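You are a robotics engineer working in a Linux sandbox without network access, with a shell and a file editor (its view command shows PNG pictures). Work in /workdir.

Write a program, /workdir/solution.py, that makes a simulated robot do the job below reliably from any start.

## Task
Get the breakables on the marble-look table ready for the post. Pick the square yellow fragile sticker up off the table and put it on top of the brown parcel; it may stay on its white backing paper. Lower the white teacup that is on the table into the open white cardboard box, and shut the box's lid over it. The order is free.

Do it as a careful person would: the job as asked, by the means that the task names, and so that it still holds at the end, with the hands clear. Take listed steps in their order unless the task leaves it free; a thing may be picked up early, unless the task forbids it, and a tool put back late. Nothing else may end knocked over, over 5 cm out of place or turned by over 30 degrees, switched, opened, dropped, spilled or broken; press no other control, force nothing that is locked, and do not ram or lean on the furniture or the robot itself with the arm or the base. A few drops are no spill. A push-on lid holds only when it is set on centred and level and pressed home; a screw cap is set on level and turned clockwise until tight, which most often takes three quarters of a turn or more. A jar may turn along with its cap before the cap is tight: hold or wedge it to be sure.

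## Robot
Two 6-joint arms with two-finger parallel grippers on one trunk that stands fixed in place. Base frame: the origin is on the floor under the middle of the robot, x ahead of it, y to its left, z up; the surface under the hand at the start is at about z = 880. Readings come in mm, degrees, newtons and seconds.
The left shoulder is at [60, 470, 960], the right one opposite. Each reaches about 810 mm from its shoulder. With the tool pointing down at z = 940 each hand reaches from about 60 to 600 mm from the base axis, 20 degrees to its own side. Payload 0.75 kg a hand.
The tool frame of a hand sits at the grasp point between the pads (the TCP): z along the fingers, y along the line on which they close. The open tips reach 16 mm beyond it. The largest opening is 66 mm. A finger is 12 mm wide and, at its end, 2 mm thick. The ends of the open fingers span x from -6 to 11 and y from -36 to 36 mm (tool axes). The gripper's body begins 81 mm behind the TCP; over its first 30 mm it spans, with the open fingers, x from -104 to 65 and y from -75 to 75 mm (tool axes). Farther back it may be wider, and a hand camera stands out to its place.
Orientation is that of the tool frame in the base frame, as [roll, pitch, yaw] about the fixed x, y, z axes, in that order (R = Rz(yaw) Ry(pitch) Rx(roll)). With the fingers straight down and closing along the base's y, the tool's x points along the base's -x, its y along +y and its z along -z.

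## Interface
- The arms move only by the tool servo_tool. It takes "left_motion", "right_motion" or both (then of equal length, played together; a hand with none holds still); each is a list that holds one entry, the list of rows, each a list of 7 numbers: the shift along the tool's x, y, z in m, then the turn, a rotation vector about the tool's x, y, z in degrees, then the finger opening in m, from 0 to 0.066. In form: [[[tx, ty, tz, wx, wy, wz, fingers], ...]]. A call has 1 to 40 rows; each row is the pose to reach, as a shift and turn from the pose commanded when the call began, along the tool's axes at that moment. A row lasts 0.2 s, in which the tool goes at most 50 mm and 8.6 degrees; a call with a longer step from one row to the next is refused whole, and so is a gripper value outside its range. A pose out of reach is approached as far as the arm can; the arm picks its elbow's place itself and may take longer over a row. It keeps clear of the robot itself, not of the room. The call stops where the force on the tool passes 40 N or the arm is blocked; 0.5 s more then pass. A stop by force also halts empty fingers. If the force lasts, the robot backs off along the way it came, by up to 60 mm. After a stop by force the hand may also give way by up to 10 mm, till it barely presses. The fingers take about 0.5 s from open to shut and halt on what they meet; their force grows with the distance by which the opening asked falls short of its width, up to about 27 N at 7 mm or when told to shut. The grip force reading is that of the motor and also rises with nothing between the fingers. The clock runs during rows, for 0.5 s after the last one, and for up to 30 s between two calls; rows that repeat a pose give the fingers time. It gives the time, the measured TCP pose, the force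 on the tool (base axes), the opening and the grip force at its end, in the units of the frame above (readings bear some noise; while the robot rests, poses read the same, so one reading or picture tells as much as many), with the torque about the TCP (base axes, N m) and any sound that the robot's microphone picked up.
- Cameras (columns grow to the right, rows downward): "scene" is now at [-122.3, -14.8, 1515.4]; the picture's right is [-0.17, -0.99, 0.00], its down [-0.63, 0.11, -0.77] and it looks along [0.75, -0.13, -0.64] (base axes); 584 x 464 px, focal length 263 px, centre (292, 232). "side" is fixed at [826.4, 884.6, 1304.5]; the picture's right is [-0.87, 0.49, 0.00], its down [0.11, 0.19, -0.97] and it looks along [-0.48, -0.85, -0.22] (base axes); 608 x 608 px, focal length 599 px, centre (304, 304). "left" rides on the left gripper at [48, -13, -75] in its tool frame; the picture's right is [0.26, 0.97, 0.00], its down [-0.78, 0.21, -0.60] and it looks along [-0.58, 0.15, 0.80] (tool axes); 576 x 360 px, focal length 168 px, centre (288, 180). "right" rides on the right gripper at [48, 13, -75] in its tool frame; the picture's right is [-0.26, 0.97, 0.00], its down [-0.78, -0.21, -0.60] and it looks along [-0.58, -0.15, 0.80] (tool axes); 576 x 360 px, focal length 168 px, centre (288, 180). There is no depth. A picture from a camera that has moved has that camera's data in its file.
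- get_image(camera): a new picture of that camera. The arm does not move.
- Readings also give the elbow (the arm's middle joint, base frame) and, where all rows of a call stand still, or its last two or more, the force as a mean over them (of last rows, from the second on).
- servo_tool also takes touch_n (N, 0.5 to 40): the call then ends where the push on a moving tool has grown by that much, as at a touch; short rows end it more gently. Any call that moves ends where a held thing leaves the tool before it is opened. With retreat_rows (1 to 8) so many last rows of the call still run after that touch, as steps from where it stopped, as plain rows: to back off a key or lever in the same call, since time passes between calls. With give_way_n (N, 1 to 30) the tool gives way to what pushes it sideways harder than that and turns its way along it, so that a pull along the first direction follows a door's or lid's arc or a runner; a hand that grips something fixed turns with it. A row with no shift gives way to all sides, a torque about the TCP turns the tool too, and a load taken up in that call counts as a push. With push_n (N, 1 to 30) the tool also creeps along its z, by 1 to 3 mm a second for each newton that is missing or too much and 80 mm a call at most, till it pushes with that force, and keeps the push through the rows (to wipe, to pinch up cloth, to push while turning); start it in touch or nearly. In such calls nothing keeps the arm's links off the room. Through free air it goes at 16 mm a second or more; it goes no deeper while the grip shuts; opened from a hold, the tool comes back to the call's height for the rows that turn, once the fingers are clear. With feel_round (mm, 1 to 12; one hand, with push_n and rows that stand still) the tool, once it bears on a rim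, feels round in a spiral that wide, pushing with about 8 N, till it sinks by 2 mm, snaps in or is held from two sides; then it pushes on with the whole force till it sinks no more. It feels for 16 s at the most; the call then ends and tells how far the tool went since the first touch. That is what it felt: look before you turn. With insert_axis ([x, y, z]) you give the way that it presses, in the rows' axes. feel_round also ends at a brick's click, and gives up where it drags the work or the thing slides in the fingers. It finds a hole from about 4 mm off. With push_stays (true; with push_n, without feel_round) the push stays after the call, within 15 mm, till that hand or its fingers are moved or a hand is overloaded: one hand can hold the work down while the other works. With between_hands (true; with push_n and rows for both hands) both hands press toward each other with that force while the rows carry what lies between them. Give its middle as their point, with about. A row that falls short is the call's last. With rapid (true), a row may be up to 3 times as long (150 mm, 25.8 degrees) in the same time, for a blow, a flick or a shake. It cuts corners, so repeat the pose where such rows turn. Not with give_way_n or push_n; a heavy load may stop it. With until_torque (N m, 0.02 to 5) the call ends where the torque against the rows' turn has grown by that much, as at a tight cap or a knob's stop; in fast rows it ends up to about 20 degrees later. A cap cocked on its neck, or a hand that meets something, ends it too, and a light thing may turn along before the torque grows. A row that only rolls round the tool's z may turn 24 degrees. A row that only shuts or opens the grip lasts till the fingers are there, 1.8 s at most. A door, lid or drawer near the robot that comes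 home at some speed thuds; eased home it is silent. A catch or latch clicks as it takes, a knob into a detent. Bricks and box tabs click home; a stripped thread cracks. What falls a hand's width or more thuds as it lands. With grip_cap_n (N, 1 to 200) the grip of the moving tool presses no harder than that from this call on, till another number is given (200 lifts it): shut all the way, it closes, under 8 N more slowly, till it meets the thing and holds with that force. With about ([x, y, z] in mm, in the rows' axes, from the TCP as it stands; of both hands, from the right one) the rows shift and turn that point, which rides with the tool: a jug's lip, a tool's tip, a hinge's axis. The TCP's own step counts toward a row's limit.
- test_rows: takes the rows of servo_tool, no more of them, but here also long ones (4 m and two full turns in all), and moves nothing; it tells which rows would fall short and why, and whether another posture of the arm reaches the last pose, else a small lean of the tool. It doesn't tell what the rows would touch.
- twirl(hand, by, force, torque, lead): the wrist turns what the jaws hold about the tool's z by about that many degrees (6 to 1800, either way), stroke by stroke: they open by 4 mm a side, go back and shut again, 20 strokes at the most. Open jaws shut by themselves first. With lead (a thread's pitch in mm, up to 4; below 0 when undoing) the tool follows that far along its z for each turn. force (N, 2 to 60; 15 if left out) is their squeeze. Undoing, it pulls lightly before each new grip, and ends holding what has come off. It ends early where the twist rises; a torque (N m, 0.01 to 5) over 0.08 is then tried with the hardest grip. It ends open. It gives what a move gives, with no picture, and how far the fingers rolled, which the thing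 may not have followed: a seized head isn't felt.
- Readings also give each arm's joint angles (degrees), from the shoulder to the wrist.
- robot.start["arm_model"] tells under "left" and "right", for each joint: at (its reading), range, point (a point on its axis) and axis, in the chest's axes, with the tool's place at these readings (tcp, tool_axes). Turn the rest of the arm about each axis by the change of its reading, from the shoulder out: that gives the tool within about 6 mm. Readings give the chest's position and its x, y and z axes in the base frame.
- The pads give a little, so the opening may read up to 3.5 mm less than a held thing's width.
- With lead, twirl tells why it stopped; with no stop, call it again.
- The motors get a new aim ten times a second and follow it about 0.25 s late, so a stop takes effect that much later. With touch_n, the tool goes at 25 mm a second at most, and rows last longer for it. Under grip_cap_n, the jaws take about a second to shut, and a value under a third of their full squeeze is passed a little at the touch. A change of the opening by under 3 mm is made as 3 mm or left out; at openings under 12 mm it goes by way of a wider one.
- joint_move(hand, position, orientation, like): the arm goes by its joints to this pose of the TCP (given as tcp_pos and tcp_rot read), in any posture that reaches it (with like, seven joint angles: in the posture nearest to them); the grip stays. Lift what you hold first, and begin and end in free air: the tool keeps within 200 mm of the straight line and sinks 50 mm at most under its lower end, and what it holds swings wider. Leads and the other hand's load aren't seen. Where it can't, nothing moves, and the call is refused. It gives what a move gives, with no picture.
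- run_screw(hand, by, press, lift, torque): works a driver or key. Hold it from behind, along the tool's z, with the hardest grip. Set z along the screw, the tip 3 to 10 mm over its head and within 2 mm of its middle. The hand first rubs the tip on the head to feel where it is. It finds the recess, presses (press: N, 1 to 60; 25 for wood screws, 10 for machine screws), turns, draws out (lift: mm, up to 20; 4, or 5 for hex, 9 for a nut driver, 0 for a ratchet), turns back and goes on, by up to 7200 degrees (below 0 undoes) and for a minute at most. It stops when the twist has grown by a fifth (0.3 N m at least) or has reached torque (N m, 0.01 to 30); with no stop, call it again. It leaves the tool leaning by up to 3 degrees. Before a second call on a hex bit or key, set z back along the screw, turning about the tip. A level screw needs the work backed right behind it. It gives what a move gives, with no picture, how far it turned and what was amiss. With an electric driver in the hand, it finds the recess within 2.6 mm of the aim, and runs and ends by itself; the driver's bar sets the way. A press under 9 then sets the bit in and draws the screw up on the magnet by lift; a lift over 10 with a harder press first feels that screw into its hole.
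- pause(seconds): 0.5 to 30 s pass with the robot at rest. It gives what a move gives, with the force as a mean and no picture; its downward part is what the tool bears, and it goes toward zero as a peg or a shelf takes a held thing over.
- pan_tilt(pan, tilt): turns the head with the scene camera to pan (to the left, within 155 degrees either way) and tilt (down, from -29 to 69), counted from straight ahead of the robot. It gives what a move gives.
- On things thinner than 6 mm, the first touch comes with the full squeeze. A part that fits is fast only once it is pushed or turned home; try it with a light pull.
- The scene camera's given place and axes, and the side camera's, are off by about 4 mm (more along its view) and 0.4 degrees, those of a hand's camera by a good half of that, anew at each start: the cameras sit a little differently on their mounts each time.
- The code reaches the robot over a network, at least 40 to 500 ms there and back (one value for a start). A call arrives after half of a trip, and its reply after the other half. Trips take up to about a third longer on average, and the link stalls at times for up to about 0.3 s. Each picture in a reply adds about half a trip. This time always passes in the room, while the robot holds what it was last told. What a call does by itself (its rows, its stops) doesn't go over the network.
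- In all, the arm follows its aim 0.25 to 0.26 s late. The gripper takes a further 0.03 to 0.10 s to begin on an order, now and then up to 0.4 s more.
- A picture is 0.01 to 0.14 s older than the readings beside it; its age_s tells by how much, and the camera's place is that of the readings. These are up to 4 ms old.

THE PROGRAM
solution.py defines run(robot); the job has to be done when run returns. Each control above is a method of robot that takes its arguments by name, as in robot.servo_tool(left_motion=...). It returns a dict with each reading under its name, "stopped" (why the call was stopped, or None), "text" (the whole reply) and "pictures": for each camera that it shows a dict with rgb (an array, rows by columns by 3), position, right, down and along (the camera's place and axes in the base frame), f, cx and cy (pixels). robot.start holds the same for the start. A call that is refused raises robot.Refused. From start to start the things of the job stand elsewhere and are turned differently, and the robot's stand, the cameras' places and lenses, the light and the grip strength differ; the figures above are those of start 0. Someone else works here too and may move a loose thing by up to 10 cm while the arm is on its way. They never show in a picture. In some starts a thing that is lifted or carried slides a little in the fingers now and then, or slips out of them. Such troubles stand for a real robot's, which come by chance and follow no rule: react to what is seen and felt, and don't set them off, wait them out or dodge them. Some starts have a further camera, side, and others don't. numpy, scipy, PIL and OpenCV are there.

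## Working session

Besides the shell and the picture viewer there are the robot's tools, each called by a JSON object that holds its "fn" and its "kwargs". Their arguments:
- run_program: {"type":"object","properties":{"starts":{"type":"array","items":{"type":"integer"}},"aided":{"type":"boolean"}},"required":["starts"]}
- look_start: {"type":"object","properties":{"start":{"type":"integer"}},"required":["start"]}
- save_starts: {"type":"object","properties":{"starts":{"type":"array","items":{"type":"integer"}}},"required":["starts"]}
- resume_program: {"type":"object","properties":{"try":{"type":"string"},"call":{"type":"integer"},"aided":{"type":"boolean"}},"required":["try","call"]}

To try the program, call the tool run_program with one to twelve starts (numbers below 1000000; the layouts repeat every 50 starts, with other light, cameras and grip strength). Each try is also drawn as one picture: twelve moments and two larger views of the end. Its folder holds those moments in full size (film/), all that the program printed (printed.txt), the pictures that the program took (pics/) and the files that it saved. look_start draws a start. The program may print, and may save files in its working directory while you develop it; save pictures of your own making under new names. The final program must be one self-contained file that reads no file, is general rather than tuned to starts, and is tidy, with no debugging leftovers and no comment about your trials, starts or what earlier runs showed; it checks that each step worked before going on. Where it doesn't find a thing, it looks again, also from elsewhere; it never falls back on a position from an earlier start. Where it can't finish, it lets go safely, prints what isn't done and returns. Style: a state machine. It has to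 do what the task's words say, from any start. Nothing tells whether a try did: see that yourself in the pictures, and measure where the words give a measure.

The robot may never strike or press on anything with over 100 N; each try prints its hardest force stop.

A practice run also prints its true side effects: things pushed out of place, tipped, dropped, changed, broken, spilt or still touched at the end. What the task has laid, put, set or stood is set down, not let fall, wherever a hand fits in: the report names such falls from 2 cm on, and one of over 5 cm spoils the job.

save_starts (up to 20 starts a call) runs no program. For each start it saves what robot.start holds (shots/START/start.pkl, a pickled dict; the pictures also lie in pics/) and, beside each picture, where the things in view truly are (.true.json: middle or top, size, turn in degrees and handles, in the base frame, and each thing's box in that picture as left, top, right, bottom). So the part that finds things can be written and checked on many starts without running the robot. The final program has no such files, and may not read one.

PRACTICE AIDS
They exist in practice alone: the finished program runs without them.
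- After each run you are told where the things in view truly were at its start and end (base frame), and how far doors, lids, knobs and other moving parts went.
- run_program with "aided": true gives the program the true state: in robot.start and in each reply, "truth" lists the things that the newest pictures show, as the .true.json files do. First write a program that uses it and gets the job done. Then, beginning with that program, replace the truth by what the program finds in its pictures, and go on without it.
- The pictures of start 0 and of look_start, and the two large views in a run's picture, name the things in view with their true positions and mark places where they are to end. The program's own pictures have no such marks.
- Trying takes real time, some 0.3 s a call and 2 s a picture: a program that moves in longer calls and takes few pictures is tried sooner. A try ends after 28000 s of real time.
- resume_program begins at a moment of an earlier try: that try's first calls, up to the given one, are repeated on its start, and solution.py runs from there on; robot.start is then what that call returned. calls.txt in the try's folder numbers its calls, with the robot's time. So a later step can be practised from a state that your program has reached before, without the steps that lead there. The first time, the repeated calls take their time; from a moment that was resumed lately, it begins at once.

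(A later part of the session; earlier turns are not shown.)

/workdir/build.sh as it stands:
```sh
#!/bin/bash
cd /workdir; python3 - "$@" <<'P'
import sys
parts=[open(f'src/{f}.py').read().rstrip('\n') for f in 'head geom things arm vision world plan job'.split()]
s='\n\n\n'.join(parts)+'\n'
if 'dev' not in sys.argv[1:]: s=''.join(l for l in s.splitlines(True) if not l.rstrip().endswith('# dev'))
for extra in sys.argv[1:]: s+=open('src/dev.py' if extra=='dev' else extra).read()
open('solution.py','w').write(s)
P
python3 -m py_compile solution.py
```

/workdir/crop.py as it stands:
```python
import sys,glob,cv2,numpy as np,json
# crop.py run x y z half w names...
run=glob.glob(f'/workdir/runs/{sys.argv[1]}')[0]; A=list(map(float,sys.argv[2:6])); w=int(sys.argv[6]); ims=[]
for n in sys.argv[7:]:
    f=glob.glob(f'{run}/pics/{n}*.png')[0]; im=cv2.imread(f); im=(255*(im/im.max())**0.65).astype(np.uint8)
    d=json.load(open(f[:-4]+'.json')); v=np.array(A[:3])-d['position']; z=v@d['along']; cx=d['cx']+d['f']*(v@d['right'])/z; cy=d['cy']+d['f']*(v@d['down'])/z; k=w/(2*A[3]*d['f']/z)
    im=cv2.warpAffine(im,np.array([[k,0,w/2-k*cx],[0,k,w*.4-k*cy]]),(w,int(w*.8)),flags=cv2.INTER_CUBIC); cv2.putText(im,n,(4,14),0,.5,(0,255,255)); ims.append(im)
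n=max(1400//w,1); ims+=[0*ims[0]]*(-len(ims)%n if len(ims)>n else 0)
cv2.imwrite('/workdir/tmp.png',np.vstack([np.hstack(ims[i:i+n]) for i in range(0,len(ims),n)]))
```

{"fn": "run_program", "kwargs": {"starts": [500,501,502,503,505,507,508,510,513,517,518,519], "aided": true}}

```text
start 500: the program ran to its end; ended at 249 s after 135 calls; force stops 0; side effects: none; picture: runs/038_start500/film.png
truly, at the start (base frame, mm): fragile sticker middle [550.0, 20.0, 883.0], its own corners [[598.0, 71.0, 884.0], [500.0, 66.0, 895.0], [502.0, -32.0, 884.0], [601.0, -27.0, 893.0]], 100% lying open; small parcel middle [368.0, 88.0, 927.0], turned -82.0 degrees; teacup middle [304.0, -414.0, 911.0], turned -144.0 degrees; white mailer box top [602.0, -355.0, 882.0], turned 171.0 degrees; white mailer box lid middle [589.0, -437.0, 1033.0], turned to 105.0 degrees (shut 0.0, open 115.0); mailer box middle [602.0, -355.0, 917.0], turned 171.0 degrees
truly, at the end (base frame, mm): fragile sticker middle [370.0, 91.0, 977.0], its own corners [[426.0, 48.0, 978.0], [405.0, 140.0, 999.0], [314.0, 133.0, 979.0], [329.0, 36.0, 987.0]], 100% lying open; small parcel middle [368.0, 87.0, 927.0], turned -83.0 degrees; white mailer box lid middle [605.0, -341.0, 953.0], turned to -0.0 degrees (shut 0.0, open 115.0)
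truly, parts that move: white mailer box lid turns from 0 (shut) to 115 (open) degrees: 105 at the start, 0 to 105 on the way, -0 at the end
all done

start 501: the program ran to its end; ended at 222 s after 131 calls; force stops 0; side effects: none; picture: runs/038_start501/film.png
truly, at the start (base frame, mm): fragile sticker middle [500.0, 20.0, 883.0], its own corners [[548.0, 71.0, 884.0], [450.0, 66.0, 895.0], [452.0, -31.0, 884.0], [551.0, -27.0, 893.0]], 100% lying open; small parcel middle [367.0, 208.0, 927.0], turned 2.0 degrees; teacup middle [310.0, -310.0, 911.0], turned 109.0 degrees; white mailer box top [340.0, -107.0, 882.0], turned 136.0 degrees; white mailer box lid middle [283.0, -167.0, 1033.0], turned to 105.0 degrees (shut 0.0, open 115.0); mailer box middle [340.0, -107.0, 917.0], turned 136.0 degrees; white backing paper middle [500.0, 20.0, 883.0], its own corners [[550.0, 73.0, 885.0], [448.0, 68.0, 895.0], [450.0, -33.0, 885.0], [553.0, -29.0, 894.0]], 100% lying open; roll of warning tape middle [628.0, 440.0, 904.0], turned -90.0 degrees
truly, at the end (base frame, mm): fragile sticker middle [372.0, 214.0, 977.0], its own corners [[426.0, 168.0, 979.0], [411.0, 261.0, 998.0], [319.0, 260.0, 979.0], [328.0, 161.0, 986.0]], 100% lying open; small parcel middle [367.0, 208.0, 927.0], turned 2.0 degrees; white mailer box lid middle [350.0, -97.0, 953.0], turned to -0.0 degrees (shut 0.0, open 115.0); white backing paper middle [372.0, 214.0, 978.0], its own corners [[428.0, 167.0, 979.0], [411.0, 262.0, 1001.0], [317.0, 262.0, 979.0], [326.0, 159.0, 987.0]], 100% lying open
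truly, parts that move: white mailer box lid turns from 0 (shut) to 115 (open) degrees: 105 at the start, -0 to 105 on the way, -0 at the end
all done

start 502: the program ran to its end; ended at 226 s after 123 calls; force stops 0; side effects: none; picture: runs/038_start502/film.png
truly, at the start (base frame, mm): fragile sticker middle [500.0, -30.0, 883.0], its own corners [[548.0, 21.0, 884.0], [450.0, 16.0, 895.0], [452.0, -81.0, 884.0], [551.0, -77.0, 893.0]], 100% lying open; small parcel middle [446.0, -169.0, 927.0], turned -73.0 degrees; teacup middle [267.0, -344.0, 911.0], turned 32.0 degrees; white mailer box top [573.0, -469.0, 882.0], turned 5.0 degrees; white mailer box lid middle [565.0, -386.0, 1033.0], turned to 105.0 degrees (shut 0.0, open 115.0)
truly, at the end (base frame, mm): fragile sticker middle [443.0, -173.0, 977.0], its own corners [[475.0, -110.0, 980.0], [383.0, -142.0, 988.0], [410.0, -235.0, 979.0], [504.0, -204.0, 987.0]], 100% lying open; small parcel middle [446.0, -169.0, 927.0], turned -73.0 degrees; white mailer box lid middle [574.0, -484.0, 953.0], turned to -0.0 degrees (shut 0.0, open 115.0); white backing paper middle [443.0, -173.0, 977.0], its own corners [[477.0, -108.0, 980.0], [381.0, -140.0, 989.0], [409.0, -238.0, 979.0], [507.0, -205.0, 988.0]], 100% lying open; mailer box middle [573.0, -470.0, 917.0], turned 5.0 degrees
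truly, parts that move: white mailer box lid turns from 0 (shut) to 115 (open) degrees: 105 at the start, -0 to 105 on the way, -0 at the end
all done

start 503: the program ran to its end; ended at 232 s after 144 calls; force stops 0; side effects: none; picture: runs/038_start503/film.png
truly, at the start (base frame, mm): fragile sticker middle [550.0, 170.0, 883.0], its own corners [[598.0, 221.0, 884.0], [500.0, 216.0, 895.0], [502.0, 118.0, 884.0], [601.0, 123.0, 893.0]], 100% lying open; small parcel middle [390.0, 202.0, 927.0], turned 96.0 degrees; teacup middle [339.0, -209.0, 911.0], turned 74.0 degrees; white mailer box top [517.0, -284.0, 882.0], turned -70.0 degrees; white mailer box lid middle [595.0, -255.0, 1033.0], turned to 105.0 degrees (shut 0.0, open 115.0); mailer box middle [517.0, -284.0, 917.0], turned -70.0 degrees
truly, at the end (base frame, mm): fragile sticker middle [388.0, 196.0, 978.0], its own corners [[455.0, 174.0, 979.0], [407.0, 258.0, 993.0], [322.0, 219.0, 981.0], [368.0, 131.0, 991.0]], 100% lying open; small parcel middle [390.0, 201.0, 927.0], turned 96.0 degrees; white mailer box lid middle [505.0, -289.0, 953.0], turned to -0.0 degrees (shut 0.0, open 115.0); white backing paper middle [388.0, 196.0, 978.0], its own corners [[458.0, 173.0, 979.0], [407.0, 260.0, 995.0], [319.0, 220.0, 982.0], [367.0, 129.0, 992.0]], 100% lying open; mailer box middle [517.0, -284.0, 917.0], turned -70.0 degrees
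truly, parts that move: white mailer box lid turns from 0 (shut) to 115 (open) degrees: 105 at the start, -0 to 105 on the way, -0 at the end
all done

start 505: the program ran to its end; ended at 222 s after 135 calls; force stops 0; side effects: none; picture: runs/038_start505/film.png
truly, at the start (base frame, mm): fragile sticker middle [500.0, 220.0, 883.0], its own corners [[548.0, 271.0, 884.0], [450.0, 266.0, 895.0], [452.0, 169.0, 884.0], [551.0, 173.0, 893.0]], 100% lying open; small parcel middle [305.0, 327.0, 927.0], turned -137.0 degrees; teacup middle [268.0, -207.0, 911.0], turned -68.0 degrees; white mailer box top [409.0, -24.0, 882.0], turned -114.0 degrees; white mailer box lid middle [485.0, -58.0, 1033.0], turned to 105.0 degrees (shut 0.0, open 115.0); mailer box middle [409.0, -24.0, 917.0], turned -114.0 degrees; white backing paper middle [500.0, 220.0, 883.0], its own corners [[550.0, 273.0, 885.0], [448.0, 268.0, 895.0], [450.0, 167.0, 885.0], [553.0, 171.0, 894.0]], 100% lying open
truly, at the end (base frame, mm): fragile sticker middle [306.0, 332.0, 977.0], its own corners [[376.0, 328.0, 978.0], [308.0, 392.0, 998.0], [236.0, 336.0, 979.0], [303.0, 263.0, 988.0]], 100% lying open; small parcel middle [307.0, 327.0, 927.0], turned -137.0 degrees; white mailer box lid middle [398.0, -16.0, 953.0], turned to -0.0 degrees (shut 0.0, open 115.0); white backing paper middle [306.0, 332.0, 978.0], its own corners [[379.0, 328.0, 979.0], [308.0, 393.0, 1001.0], [233.0, 336.0, 979.0], [303.0, 261.0, 989.0]], 100% lying open
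truly, parts that move: white mailer box lid turns from 0 (shut) to 115 (open) degrees: 105 at the start, -0 to 105 on the way, -0 at the end
all done

start 507: the program ran to its end; ended at 436 s after 202 calls; force stops 2, the hardest at 40 N; side effects: none; picture: runs/038_start507/film.png
truly, at the start (base frame, mm): fragile sticker middle [500.0, 70.0, 883.0], its own corners [[548.0, 121.0, 884.0], [450.0, 116.0, 895.0], [452.0, 19.0, 884.0], [551.0, 23.0, 893.0]], 100% lying open; small parcel middle [450.0, 275.0, 927.0], turned 85.0 degrees; teacup middle [301.0, -147.0, 911.0], turned -175.0 degrees; white mailer box top [504.0, -251.0, 882.0], turned 165.0 degrees; white mailer box lid middle [483.0, -331.0, 1033.0], turned to 105.0 degrees (shut 0.0, open 115.0); mailer box middle [504.0, -251.0, 917.0], turned 165.0 degrees
truly, at the end (base frame, mm): fragile sticker middle [450.0, 271.0, 977.0], its own corners [[501.0, 319.0, 980.0], [406.0, 319.0, 990.0], [399.0, 223.0, 979.0], [498.0, 221.0, 987.0]], 100% lying open; small parcel middle [448.0, 276.0, 927.0], turned 85.0 degrees; teacup middle [319.0, -76.0, 909.0], turned -139.0 degrees; white mailer box top [504.0, -251.0, 882.0], turned 165.0 degrees; white mailer box lid middle [483.0, -331.0, 1033.0], turned to 105.0 degrees (shut 0.0, open 115.0); white backing paper middle [450.0, 271.0, 977.0], its own corners [[503.0, 321.0, 980.0], [405.0, 321.0, 992.0], [397.0, 221.0, 980.0], [500.0, 219.0, 988.0]], 100% lying open; mailer box middle [504.0, -251.0, 917.0], turned 165.0 degrees
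truly, parts that move: white mailer box lid turns from 0 (shut) to 115 (open) degrees: 105 at the start, 105 to 105 on the way, 105 at the end
setback: the right arm met something on its way
setback: the cup is not seen well enough
setback: the cup is not seen well enough
setback: the cup is not seen well enough
setback: the cup is not seen well enough
setback: the cup is not seen well enough
not done: the cup in the box, the lid shut

start 508: the program ran to its end; ended at 243 s after 127 calls; force stops 0; side effects: none; picture: runs/038_start508/film.png
truly, at the start (base frame, mm): fragile sticker middle [500.0, 20.0, 883.0], its own corners [[548.0, 71.0, 884.0], [450.0, 66.0, 895.0], [452.0, -31.0, 884.0], [551.0, -27.0, 893.0]], 100% lying open; small parcel middle [295.0, 150.0, 927.0], turned 180.0 degrees; teacup middle [363.0, -330.0, 911.0], turned -162.0 degrees; white mailer box top [547.0, -227.0, 882.0], turned 135.0 degrees; white mailer box lid middle [488.0, -286.0, 1033.0], turned to 105.0 degrees (shut 0.0, open 115.0); mailer box middle [547.0, -227.0, 917.0], turned 135.0 degrees
truly, at the end (base frame, mm): fragile sticker middle [305.0, 153.0, 977.0], its own corners [[349.0, 207.0, 982.0], [252.0, 192.0, 990.0], [260.0, 99.0, 979.0], [359.0, 109.0, 985.0]], 100% lying open; small parcel middle [296.0, 148.0, 927.0], turned 180.0 degrees; white mailer box lid middle [557.0, -217.0, 953.0], turned to -0.0 degrees (shut 0.0, open 115.0); white backing paper middle [305.0, 153.0, 977.0], its own corners [[351.0, 209.0, 983.0], [250.0, 193.0, 992.0], [258.0, 96.0, 980.0], [361.0, 108.0, 986.0]], 100% lying open
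truly, parts that move: white mailer box lid turns from 0 (shut) to 115 (open) degrees: 105 at the start, -0 to 105 on the way, -0 at the end
all done

start 510: the program ran to its end; ended at 309 s after 142 calls; force stops 0; side effects: none; picture: runs/038_start510/film.png
truly, at the start (base frame, mm): fragile sticker middle [500.0, 20.0, 883.0], its own corners [[548.0, 71.0, 884.0], [450.0, 66.0, 895.0], [452.0, -31.0, 884.0], [551.0, -27.0, 893.0]], 100% lying open; small parcel middle [335.0, 83.0, 927.0], turned 171.0 degrees; teacup middle [287.0, -407.0, 911.0], turned 46.0 degrees; white mailer box top [458.0, -191.0, 882.0], turned -86.0 degrees; white mailer box lid middle [541.0, -186.0, 1033.0], turned to 105.0 degrees (shut 0.0, open 115.0); mailer box middle [458.0, -191.0, 917.0], turned -86.0 degrees
truly, at the end (base frame, mm): fragile sticker middle [339.0, 77.0, 977.0], its own corners [[399.0, 113.0, 980.0], [304.0, 133.0, 992.0], [278.0, 41.0, 979.0], [375.0, 18.0, 987.0]], 100% lying open; small parcel middle [336.0, 82.0, 927.0], turned 171.0 degrees; white mailer box lid middle [445.0, -191.0, 953.0], turned to -0.0 degrees (shut 0.0, open 115.0); mailer box middle [458.0, -190.0, 917.0], turned -86.0 degrees
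truly, parts that move: white mailer box lid turns from 0 (shut) to 115 (open) degrees: 105 at the start, -0 to 105 on the way, -0 at the end
all done

start 513: the program ran to its end; ended at 248 s after 134 calls; force stops 0; side effects: none; picture: runs/038_start513/film.png
truly, at the start (base frame, mm): fragile sticker middle [500.0, 70.0, 883.0], its own corners [[548.0, 121.0, 884.0], [450.0, 116.0, 895.0], [452.0, 19.0, 884.0], [551.0, 23.0, 893.0]], 100% lying open; small parcel middle [283.0, 135.0, 927.0], turned 73.0 degrees; teacup middle [269.0, -296.0, 911.0], turned 88.0 degrees; white mailer box top [392.0, -85.0, 882.0], turned 22.0 degrees; white mailer box lid middle [361.0, -8.0, 1033.0], turned to 105.0 degrees (shut 0.0, open 115.0); mailer box middle [392.0, -85.0, 917.0], turned 22.0 degrees; roll of warning tape middle [621.0, 490.0, 904.0], turned -90.0 degrees; white backing paper middle [500.0, 70.0, 883.0], its own corners [[550.0, 123.0, 885.0], [448.0, 118.0, 895.0], [450.0, 16.0, 885.0], [553.0, 21.0, 894.0]], 100% lying open
truly, at the end (base frame, mm): fragile sticker middle [285.0, 131.0, 978.0], its own corners [[345.0, 169.0, 978.0], [251.0, 185.0, 996.0], [225.0, 94.0, 978.0], [322.0, 73.0, 987.0]], 100% lying open; small parcel middle [283.0, 136.0, 927.0], turned 73.0 degrees; white mailer box lid middle [397.0, -98.0, 953.0], turned to -0.0 degrees (shut 0.0, open 115.0); white backing paper middle [285.0, 131.0, 978.0], its own corners [[347.0, 170.0, 979.0], [249.0, 187.0, 998.0], [223.0, 93.0, 979.0], [323.0, 71.0, 988.0]], 100% lying open
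truly, parts that move: white mailer box lid turns from 0 (shut) to 115 (open) degrees: 105 at the start, -0 to 105 on the way, -0 at the end
all done

start 517: the program ran to its end; ended at 240 s after 119 calls; force stops 0; side effects: none; picture: runs/038_start517/film.png
truly, at the start (base frame, mm): fragile sticker middle [550.0, 70.0, 883.0], its own corners [[598.0, 121.0, 884.0], [500.0, 116.0, 895.0], [502.0, 18.0, 884.0], [601.0, 23.0, 893.0]], 100% lying open; small parcel middle [329.0, 28.0, 927.0], turned -144.0 degrees; teacup middle [350.0, -337.0, 911.0], turned 152.0 degrees; white mailer box top [594.0, -332.0, 882.0], turned -11.0 degrees; white mailer box lid middle [609.0, -251.0, 1033.0], turned to 105.0 degrees (shut 0.0, open 115.0); mailer box middle [594.0, -332.0, 917.0], turned -11.0 degrees
truly, at the end (base frame, mm): fragile sticker middle [322.0, 24.0, 977.0], its own corners [[391.0, 12.0, 980.0], [331.0, 89.0, 991.0], [252.0, 35.0, 979.0], [311.0, -45.0, 987.0]], 100% lying open; small parcel middle [329.0, 28.0, 927.0], turned -144.0 degrees; white mailer box lid middle [591.0, -346.0, 953.0], turned to -0.0 degrees (shut 0.0, open 115.0)
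truly, parts that move: white mailer box lid turns from 0 (shut) to 115 (open) degrees: 105 at the start, -0 to 105 on the way, -0 at the end
all done

start 518: the program ran to its end; ended at 203 s after 116 calls; force stops 0; side effects: none; picture: runs/038_start518/film.png
truly, at the start (base frame, mm): fragile sticker middle [550.0, 20.0, 883.0], its own corners [[598.0, 71.0, 884.0], [500.0, 66.0, 895.0], [502.0, -32.0, 884.0], [601.0, -27.0, 893.0]], 100% lying open; small parcel middle [326.0, 14.0, 927.0], turned 11.0 degrees; teacup middle [291.0, -426.0, 911.0], turned 178.0 degrees; white mailer box top [558.0, -444.0, 882.0], turned 29.0 degrees; white mailer box lid middle [518.0, -371.0, 1033.0], turned to 105.0 degrees (shut 0.0, open 115.0); mailer box middle [558.0, -444.0, 917.0], turned 29.0 degrees
truly, at the end (base frame, mm): fragile sticker middle [336.0, 5.0, 977.0], its own corners [[381.0, 58.0, 982.0], [285.0, 44.0, 993.0], [291.0, -49.0, 980.0], [389.0, -40.0, 984.0]], 100% lying open; small parcel middle [325.0, 15.0, 927.0], turned 11.0 degrees; white mailer box lid middle [567.0, -456.0, 953.0], turned to -0.0 degrees (shut 0.0, open 115.0); mailer box middle [561.0, -444.0, 917.0], turned 29.0 degrees
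truly, parts that move: white mailer box lid turns from 0 (shut) to 115 (open) degrees: 105 at the start, -0 to 105.1 on the way, -0 at the end
all done

start 519: the program ran to its end; ended at 243 s after 138 calls; force stops 0; side effects: none; picture: runs/038_start519/film.png
truly, at the start (base frame, mm): fragile sticker middle [500.0, 120.0, 883.0], its own corners [[548.0, 171.0, 884.0], [450.0, 166.0, 895.0], [452.0, 69.0, 884.0], [551.0, 73.0, 893.0]], 100% lying open; small parcel middle [306.0, 161.0, 927.0], turned 31.0 degrees; teacup middle [252.0, -241.0, 911.0], turned 148.0 degrees; white mailer box top [451.0, -124.0, 882.0], turned -10.0 degrees; white mailer box lid middle [466.0, -42.0, 1033.0], turned to 105.0 degrees (shut 0.0, open 115.0); mailer box middle [451.0, -124.0, 917.0], turned -10.0 degrees
truly, at the end (base frame, mm): fragile sticker middle [307.0, 158.0, 977.0], its own corners [[376.0, 145.0, 981.0], [316.0, 224.0, 989.0], [238.0, 171.0, 979.0], [295.0, 90.0, 985.0]], 100% lying open; small parcel middle [305.0, 159.0, 927.0], turned 31.0 degrees; white mailer box lid middle [449.0, -138.0, 953.0], turned to -0.0 degrees (shut 0.0, open 115.0); white backing paper middle [307.0, 158.0, 977.0], its own corners [[378.0, 144.0, 982.0], [317.0, 226.0, 991.0], [235.0, 171.0, 979.0], [294.0, 87.0, 986.0]], 100% lying open
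truly, parts that move: white mailer box lid turns from 0 (shut) to 115 (open) degrees: 105 at the start, -0 to 105 on the way, -0 at the end
all done
```

```bash
cd /workdir && grep -n -E 'state|setback|descent|TRUTH|slipped|RESUME|stopped' runs/038_start507/log.txt | head -40 | cut -c1-250; echo; awk '/state: take_cup/{f=1} f{print; n++} n>60{exit}' runs/038_start507/log.txt | cut -c1-330
```

```text
2:state: survey
9:state: choose
10:state: find_box
19:state: find_handle
28:state: take_cup
29:descent [300.   -0.3   0.1 -11.5  -0.4  35.1   4.6]
37:state: find_handle
46:state: take_cup
47:descent [300.   -2.5   0.3 -15.2  -0.7  35.1   2.4]
73:   TRUTH c=[369,-135,939] y=-171 t=5 | c=[504,-251,917] y=165 t=0 | lid 105.0
74:state: carry_cup
75:  [r t: 70.4] n=16 p=[ 361.8  -97.  1053.3] c=[0. 0. 0.] q=[53. 35. 48. -4. 95. 19.] F=[2.9 3.  2.6] w=0.0  ['stopped in row 5 (right hand): the held thing left the tool; the commanded pose is now the measured one']
76:setback: the right arm met something on its way
77:state: recover
79:the cup has slipped out of the fingers
82:state: survey
89:state: choose
90:state: find_box
99:state: find_handle
137:setback: the cup is not seen well enough
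138:state: recover
142:state: survey
149:state: choose
150:state: find_box
159:state: find_handle
181:  RESUME (5,) [ 548.1 -228.8 1031.1] 24.0 ['stopped in row 3 (right hand): the force on the tool passed its limit at 40 N (the readings are from after the stop); the commanded pose is now the measured one']
182:  RESUME (4,) [ 542.8 -223.1 1033.9] 26.0 ['stopped in row 4 (right hand): the force on the tool passed its limit at 40 N (the readings are from after the stop); the commanded pose is now the measured one']
199:setback: the cup is not seen well enough
200:state: recover
204:state: survey
211:state: choose
212:state: find_box
221:state: find_handle
258:setback: the cup is not seen well enough
259:state: recover
263:state: survey
270:state: choose
271:state: find_box
280:state: find_handle
316:setback: the cup is not seen well enough

state: take_cup
descent [300.   -0.3   0.1 -11.5  -0.4  35.1   4.6]
  [r t: 33.4] n=9 p=[ 288.  -113.6  992.5] c=[ 0.   0.3 -5.6] q=[59. 25. 74. -4. 82. 25.] F=[1.5 1.9 6.8] w=30.0  
   sight right cup NONE [ 380.9 -137.6 -174. ]
   sight scene parcel [448.6 271.5  84.6] score 0.80 share 1.00 err [-1.4 -3.5 -0.4] chg 0 0.0s
   sight scene box [ 500.5 -251.4  165.1] score 0.71 share 0.32 err [-3.3 -0.2  0.1] chg 0 0.0s
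   sight scene tape [704.4 520.1  -0. ] score 0.89 share 1.00 err None chg 0 0.0s
   sight scene cup NONE [ 380.9 -137.6 -174. ]
   sight scene sticker [495.5  67.4 136.6] score 0.83 share 1.00 err [-4.5 -2.6 -0.7] chg 0 0.0s
state: find_handle
  [r t: 36.2] n=4 p=[ 318.7 -143.8 1045.4] c=[ 1.2 -0.2 15.7] q=[52. 23. 66. -0. 91. -2.] F=[-0.7  0.  -8.8] w=65.9  
   sight right cup* [ 377.  -137.6    0. ] score 0.93 share 0.88 err [-3.9  0.1  0. ] chg [-0.   0.1  0.   0.   0.  -0. ] 0.2s
   sight right box [ 498.1 -253.9  164.5] score 0.88 share 0.42 err [-5.7 -2.7 -0.5] chg [ 0.   0.  -0.1  0.   0.3  0. ] 0.0s
   sight right sticker [499.4  70.4 136. ] score 0.89 share 1.00 err [-0.6  0.4 -1.3] chg [ 0.  -0.2  0.1 -0.  -0.2  0.1] 0.0s
   sight scene parcel [448.6 271.5  84.4] score 0.81 share 1.00 err [-1.4 -3.5 -0.6] chg 0 0.0s
   sight scene box [ 500.5 -250.8  166.1] score 0.72 share 0.34 err [-3.4  0.4  1.1] chg 0 0.0s
   sight scene tape [704.5 520.1  -0. ] score 0.89 share 1.00 err None chg 0 0.0s
   sight scene sticker [495.5  67.4 136.6] score 0.83 share 1.00 err [-4.5 -2.6 -0.8] chg 0 0.0s
state: take_cup
descent [300.   -2.5   0.3 -15.2  -0.7  35.1   2.4]
  [r t: 52.5] n=5 p=[ 361.6 -103.4 1001.5] c=[ 1.4  2.9 -3.3] q=[52. 34. 59. -3. 86. 18.] F=[-13.  -16.5  -5.7] w=30.2  
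   sight right cup [ 376.8 -136.9  184. ] score 0.90 share 0.85 err [-4.1  0.7  0. ] chg [-0.2  0.2 -0.   0.  -0.2 -0.1] 0.0s
   sight right box [ 498.7 -253.   163.9] score 0.78 share 0.30 err [-5.1 -1.8 -1.1] chg [-0.  -0.1  0.   0.1  0.2  0. ] 0.0s
   sight right sticker NONE [500.   70.  137.4]
   sight scene parcel [448.5 271.4  84.6] score 0.81 share 1.00 err [-1.5 -3.6 -0.4] chg 0 0.0s
   sight scene box [ 500.6 -251.5  165.3] score 0.80 share 0.42 err [-3.3 -0.3  0.3] chg 0 0.0s
   sight scene tape [704.3 520.1  -0. ] score 0.89 share 1.00 err None chg 0 0.0s
   sight scene sticker [495.5  67.4 136.6] score 0.83 share 1.00 err [-4.5 -2.6 -0.8] chg 0 0.0s
  [r t: 54.8] n=4 p=[ 363.5 -103.5  971.8] c=[-1.4 -0.8 -5.7] q=[52. 34. 64. -4. 80. 19.] F=[3.7 2.6 7. ] w=30.2  
  [r t: 55.9] n=1 p=[ 354.5 -102.9  969. ] c=[-1.6 -1.2  9.3] q=[53. 34. 65. -4. 81. 19.] F=[11.9 14.9  3.1] w=30.2  
   sight right cup [ 376.4 -137.2  184. ] score 0.83 share 0.77 err [-4.5  0.4  0. ] chg [-0.1 -0.  -0.1 -0.1  0.1 -0. ] 0.2s
   sight right box NONE [ 503.8 -251.2  165. ]
   sight right sticker NONE [500.   70.  137.4]
   sight scene parcel [448.8 271.4  84.6] score 0.81 share 1.00 err [-1.2 -3.6 -0.4] chg 0 0.0s
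   sight scene box [ 500.5 -251.6  165. ] score 0.78 share 0.43 err [-3.4 -0.4  0. ] chg 0 0.0s
   sight scene tape [704.4 520.1  -0. ] score 0.89 share 1.00 err None chg 0 0.0s
   sight scene sticker [495.5  67.4 136.6] score 0.83 share 1.00 err [-4.5 -2.6 -0.8] chg 0 0.0s
  [r t: 57.6] n=1 p=[ 356.9 -100.9  967.3] c=[-1.1 -1.1  7.3] q=[53. 34. 65. -4. 79. 19.] F=[11.1 14.   3.7] w=30.2  
  [r t: 58.9] n=3 p=[ 356.7 -101.   956.8] c=[-1.5 -2.2 -7.8] q=[53. 35. 66. -4. 78. 20.] F=[3.1 2.8 7.2] w=30.2  
  [r t: 60.2] n=3 p=[ 356.4 -102.8  943.6] c=[-0.4 -1.3 -6.3] q=[53. 35. 69. -4. 75. 19.] F=[2.2 4.7 6.2] w=30.2  
  [r t: 61.7] n=3 p=[ 355.2 -103.5  935.1] c=[ 0.   0.4 -3.2] q=[53. 36. 69. -4. 75. 20.] F=[ -9.5 -12.6   0.2] w=30.2  
  [r t: 63.0] n=3 p=[ 356.2 -101.7  933.1] c=[-0.9 -1.2 -0.2] q=[53. 36. 69. -4. 74. 19.] F=[3.1 5.8 2.4] w=30.2  
  [r t: 64.7] n=4 p=[ 356.6 -102.5  933.1] c=[-1.3 -0.4 -0.2] q=[53. 36. 69. -4. 74. 19.] F=[1.1 3.  5.3] w=2.7  
  [r t: 66.6] n=6 p=[ 354.2 -105.3  952. ] c=[ 0.6  2.6 21.8] q=[53. 35. 66. -3. 79. 19.] F=[ -0.3  -0.3 -11.7] w=2.3  
  [r t: 67.9] n=3 p=[ 356.8 -102.   963.7] c=[ 1.3  2.4 21.6] q=[53. 34. 66. -4. 79. 19.] F=[ 2.3  2.2 -8.5] w=2.3  
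   TRUTH c=[369,-135,939] y=-171 t=5 | c=[504,-251,917] y=165 t=0 | lid 105.0
state: carry_cup
  [r t: 70.4] n=16 p=[ 361.8  -97.  1053.3] c=[0. 0. 0.] q=[53. 35. 48. -4. 95. 19.] F=[2.9 3.  2.6] w=0.0  ['stopped in row 5 (right hand): the held thing left the tool; the commanded pose is now the measured one']
setback: the right arm met something on its way
state: recover
  [r t: 71.3] n=1 p=[ 361.3  -96.7 1053.3] c=[-0.4 -1.2  7.9] q=[53. 35. 48. -4. 95. 19.] F=[6.4 8.7 0.5] w=0.0  
the cup has slipped out of the fingers
  [r t: 73.0] n=4 p=[ 361.5  -96.4 1053.1] c=[-0.6 -1.5  8.1] q=[53. 34. 48. -4. 95. 19.] F=[13.7 18.6  8.8] w=16.0  
  [r t: 74.5] n=4 p=[ 360.5  -97.7 1091.8] c=[ 1.6  1.1 -2.7] q=[ 53.  35.  40.  -4. 101.  18.] F=[-16.1 -21.  -14.6] w=16.0  
state: survey
  [r t: 80.6] n=27 p=[ 274.2 -474.4 1203.8] c=[-0.9  4.6  2.6] q=[ -2. -10.  72.   2. 117.  -2.] F=[11.2  1.  12.5] w=65.9  
   sight scene parcel [448.6 271.4  84.6] score 0.79 share 1.00 err [-1.4 -3.6 -0.4] chg 0 0.0s
   sight scene box [ 499.9 -251.4  165. ] score 0.84 share 1.00 err [-4.  -0.2 -0. ] chg 0 0.0s
   sight scene tape [704.5 520.1  -0. ] score 0.89 share 1.00 err None chg 0 0.0s
   sight scene cup* [302.4 -57.3  -0. ] score 0.66 share 1.00 err [-26.4  10.2  -0. ] chg 0 0.2s
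   sight scene sticker [495.5  67.4 136.6] score 0.83 share 1.00 err [-4.5 -2.6 -0.8] chg 0 0.0s
```

View /workdir/runs/038_start507/film.png

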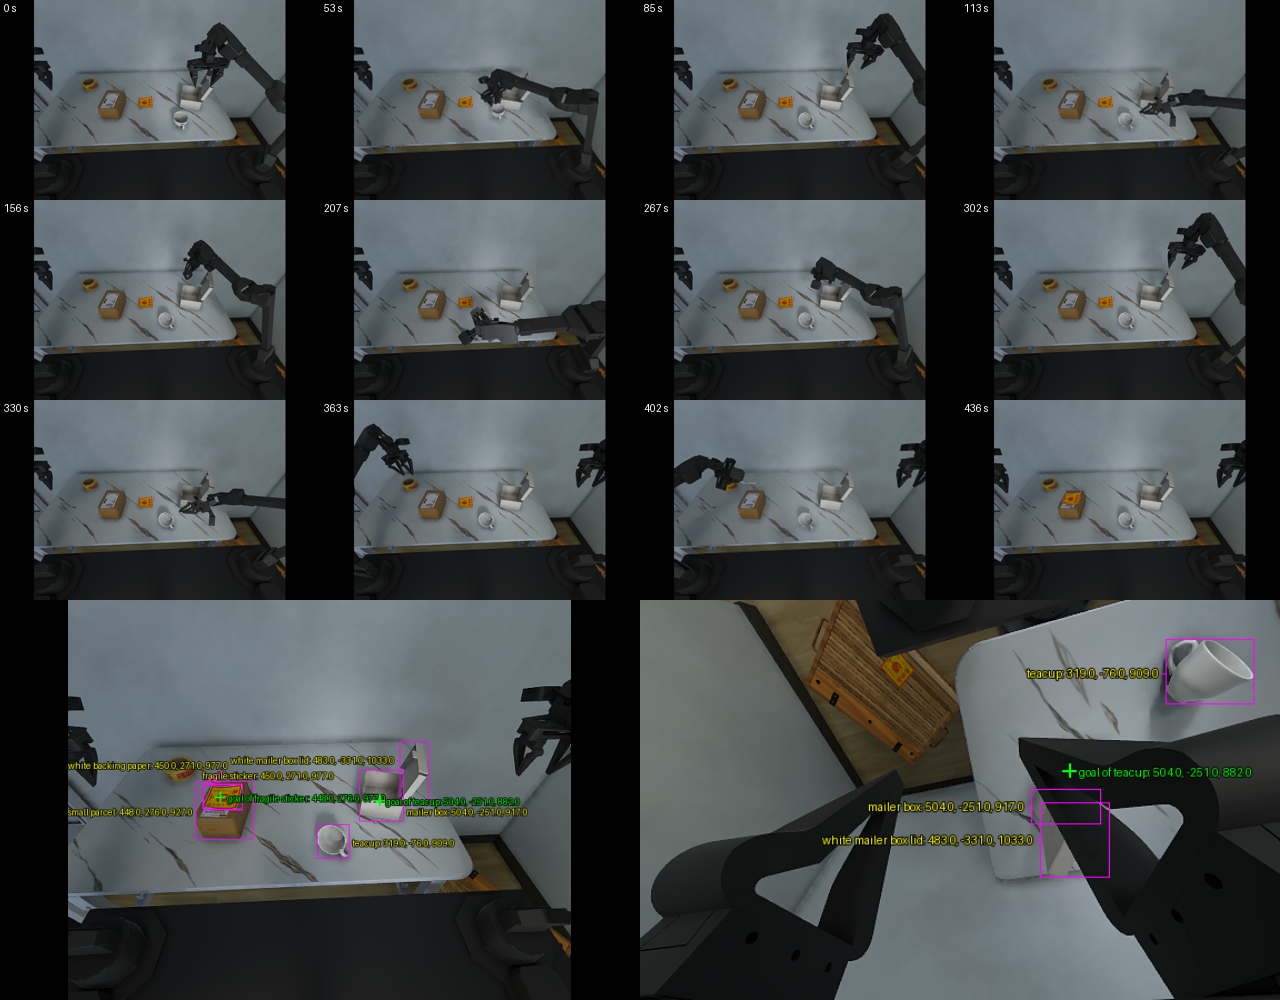

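```bash
cd /workdir && ls runs/038_start507/pics | grep png | tr '\n' ' '; echo; sed -n 99,137p runs/038_start507/log.txt | grep -E 'right cup|\[r' | cut -c1-200; ls runs/038_start507/pics | grep -v -E 'png|json$' | head
```

```text
000_left.png 000_right.png 000_scene.png 000_side.png 002_scene.png 005_right.png 006_scene.png 008_right.png 009_scene.png 012_right.png 013_scene.png 015_right.png 016_scene.png 019_right.png 020_scene.png 023_right.png 024_scene.png 035_side.png 043_scene.png 045_right.png 046_scene.png 048_right.png 049_scene.png 052_right.png 053_scene.png 056_right.png 057_scene.png 060_right.png 061_scene.png 065_right.png 066_scene.png 072_scene.png 074_right.png 075_scene.png 077_right.png 078_scene.png 080_right.png 081_scene.png 083_right.png 084_scene.png 088_right.png 089_scene.png 091_right.png 092_scene.png 099_scene.png 101_right.png 102_scene.png 104_right.png 105_scene.png 107_right.png 108_scene.png 110_right.png 111_scene.png 113_right.png 114_scene.png 118_right.png 119_scene.png 124_scene.png 126_right.png 127_scene.png 129_right.png 130_scene.png 132_right.png 133_scene.png 135_right.png 136_scene.png 139_right.png 140_scene.png 142_right.png 143_scene.png 148_scene.png 150_right.png 151_scene.png 153_right.png 154_scene.png 156_right.png 157_scene.png 159_right.png 160_scene.png 162_right.png 163_scene.png 166_right.png 167_scene.png 172_scene.png 174_left.png 175_scene.png 177_left.png 178_scene.png 180_left.png 181_scene.png 184_left.png 185_scene.png 199_left.png 200_scene.png 201_side.png 216_left.png 217_scene.png 
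  [r t: 89.1] n=15 p=[ 314.6  -60.3 1056.4] c=[ 0.9  1.4 -7.7] q=[59. 37. 43. -1. 99. 30.] F=[-4.  -6.3  0.1] w=65.9  
   sight right cup [306.7 -60.5  -0. ] score 0.59 share 1.00 err [-22.1   6.9  -0. ] chg [ 0.2 -0.1 -0.1 -0.   0.1  0.1] 0.3s
  [r t: 95.6] n=22 p=[ 236.8  -41.9 1024.9] c=[ 1.  -3.   9.3] q=[ 86.  27.  76. -47.  79. -21.] F=[ 1.9 22.6  2.8] w=65.9  
   sight right cup NONE [ 328.8  -67.5 -139. ]
  [r t: 105.4] n=40 p=[ 289.3  -64.2 1103.4] c=[ 1.9  0.8 -3.7] q=[ 61.  36.  35.  -1. 109. 121.] F=[-12.7 -22.4 -15.8] w=65.9  
   sight right cup [307.7 -61.4  -0. ] score 0.70 share 1.00 err [-21.1   6.1  -0. ] chg [ 0.  -0.3 -0.2 -0.  -0.   0. ] 0.2s
  [r t: 113.0] n=28 p=[ 291.6 -155.2 1005.9] c=[ 1.7 -2.4  2.7] q=[ 32.   2. 120.  77.  47. 131.] F=[13.9  8.  -1.9] w=65.9  
   sight right cup NONE [ 328.8  -67.5 -139. ]
  [r t: 128.6] n=64 p=[ 375.9 -156.6 1052.9] c=[ 1.1  1.  -9. ] q=[ 26.  25.  73.  46.  86. -97.] F=[3.3 1.3 7.5] w=65.9  
   sight right cup NONE [ 328.8  -67.5 -139. ]
```

```bash
cd /workdir && python3 crop.py 038_start507 319 -76 912 85 460 000_side 201_side 043_scene 048_right 052_right 056_right 060_right 065_right 045_right
```

```text
(no output)
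```

View /workdir/tmp.png

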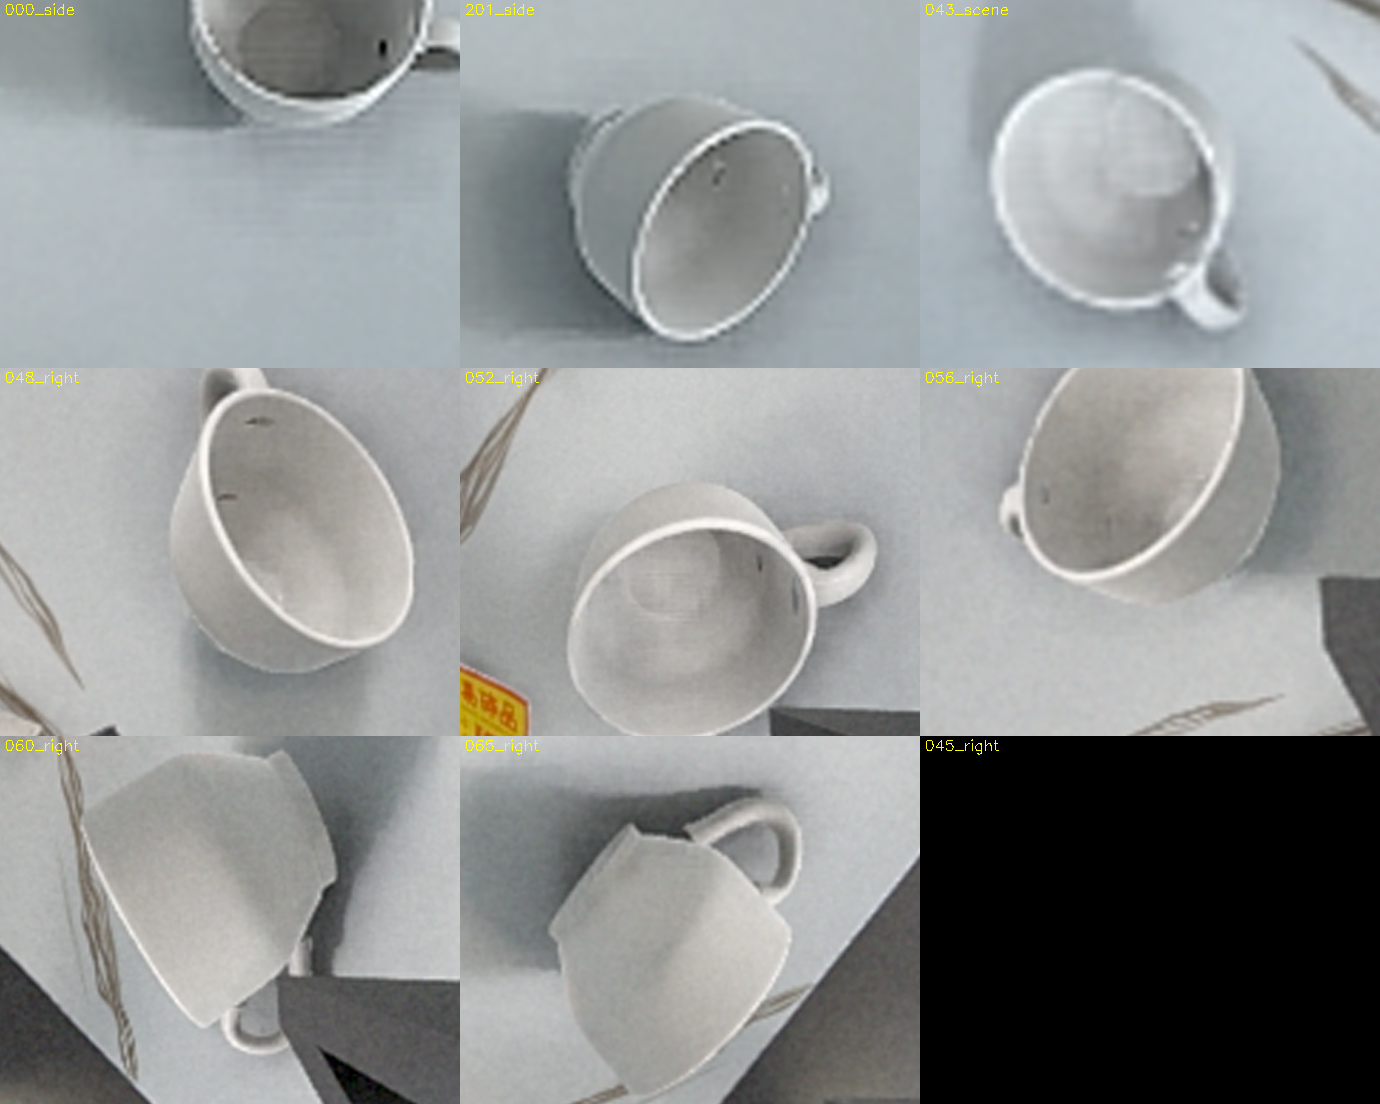

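```bash
cd /workdir; rm -rf src_bak10; cp -r src src_bak10; ./build.sh; cp solution.py final_v2.py; cat devlib.py; cat sub.py; cat runs/038_start507/pics/048_right.json | head -c 600
```

```text
import numpy as np,cv2,time,sys,pickle,glob,json
for f in('head','geom','things','arm','vision','world','plan'): exec(open(f'/workdir/src/{f}.py').read())
np.set_printoptions(precision=1,suppress=True,linewidth=200)
from truthlib import load
from mont import mont
class Fake:
    def __init__(s,d): s.start=d
def arms_of(d):
    r=Fake(d); return [Arm(r,'left'),Arm(r,'right')]
def view_of(d,cam,arms):
    h={a.side:a for a in arms}.get(cam); v=View(d['pictures'][cam],h)
    for a in arms: v.cover(*a.spheres(a.joints,a.width))
    return v
def draw(pic,sights,c=None,half=200,w=480,free=None):
    v=sights[0].view; c=on_table(sights[0].place,(0,0,50)) if c is None else c
    rel=v.relative(c); uv=v.pixels(rel); k=w/(2*half*v.focal/rel[2]); M=np.array([[k,0,w/2-k*uv[0]],[0,k,w/2-k*uv[1]]])
    im=cv2.warpAffine(pic['rgb'][...,::-1],M,(w,w),flags=cv2.INTER_CUBIC); im=np.clip(255*(im/np.percentile(im,99.5))**.8,0,255).astype(np.uint8)
    fr=cv2.warpAffine(v.free,M,(w,w))<.5; im[fr]=im[fr]*.7+[60,0,0]
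    for s,col in zip(sights,[(0,0,255),(0,200,0),(255,0,255),(0,255,255),(255,255,0)]):
        e,_=s.visible(s.thing.edges)
        for u in (v.pixels(s.relative(e[:,0]))-uv)*k+w/2: cv2.circle(im,tuple(u.round().astype(int)),1,col,-1)
    return im
KINDS={'box':Box,'cup':Cup,'parcel':Parcel,'sticker':Sticker,'tape':Tape}

def world_of(s):
    d,T=load(s); r=Fake(d); arms=[Arm(r,'left'),Arm(r,'right')]; W=World(r,arms)
    for t in W.things:
        if t.name in T: W.put(t,np.r_[T[t.name],0][:3])
    return W,arms,d,T

def folder_of(run):
    run=run.rstrip('/'); return (glob.glob(f'/workdir/runs/{run}') or glob.glob(f'/workdir/runs/{run}*'))[0]
def pic_of(run,name):
    f=glob.glob(f'{folder_of(run)}/pics/{name}*.png')[0]; d=json.load(open(f[:-4]+'.json')); d['rgb']=cv2.imread(f)[...,::-1].copy(); return d
def run_world(run):
    folder=folder_of(run); s=int(folder.split('start')[-1])
    d,T=load(s if glob.glob(f'/workdir/shots/{s}') else s%50)
    for cam in('left','right'): d['pictures'][cam]=pic_of(run,'000_'+cam)
    r=Fake(d); arms=[Arm(r,'left'),Arm(r,'right')]; W=World(r,arms)
    for t in W.things:
        if t.name in T: W.put(t,np.r_[T[t.name],0][:3])
    return W,arms,T
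def hand_view(pic,arm,width=66):
    v=View(pic,arm); arm.reading=v.reading; c,r=arm.spheres(arm.joints,width); v.cover(c,r+1.5); return v
def sub(f,*pairs):
    s=open(f'/workdir/src/{f}.py').read()
    for a,b in zip(pairs[::2],pairs[1::2]):
        assert s.count(a)>=1,(f,a); s=s.replace(a,b)
    open(f'/workdir/src/{f}.py','w').write(s)
def between(f,a,b,new):
    s=open(f'/workdir/src/{f}.py').read(); i=s.index(a); j=s.index(b,i) if b else len(s)
    open(f'/workdir/src/{f}.py','w').write(s[:i]+new+s[j:])
{"position": [265.7, -65.3, 1127.6], "right": [-0.2056, 0.9784, 0.019], "down": [0.7618, 0.1478, 0.6306], "along": [0.6143, 0.1442, -0.7758], "f": 168.4, "cx": 288.0, "cy": 180.0, "age_s": 0.115}
```

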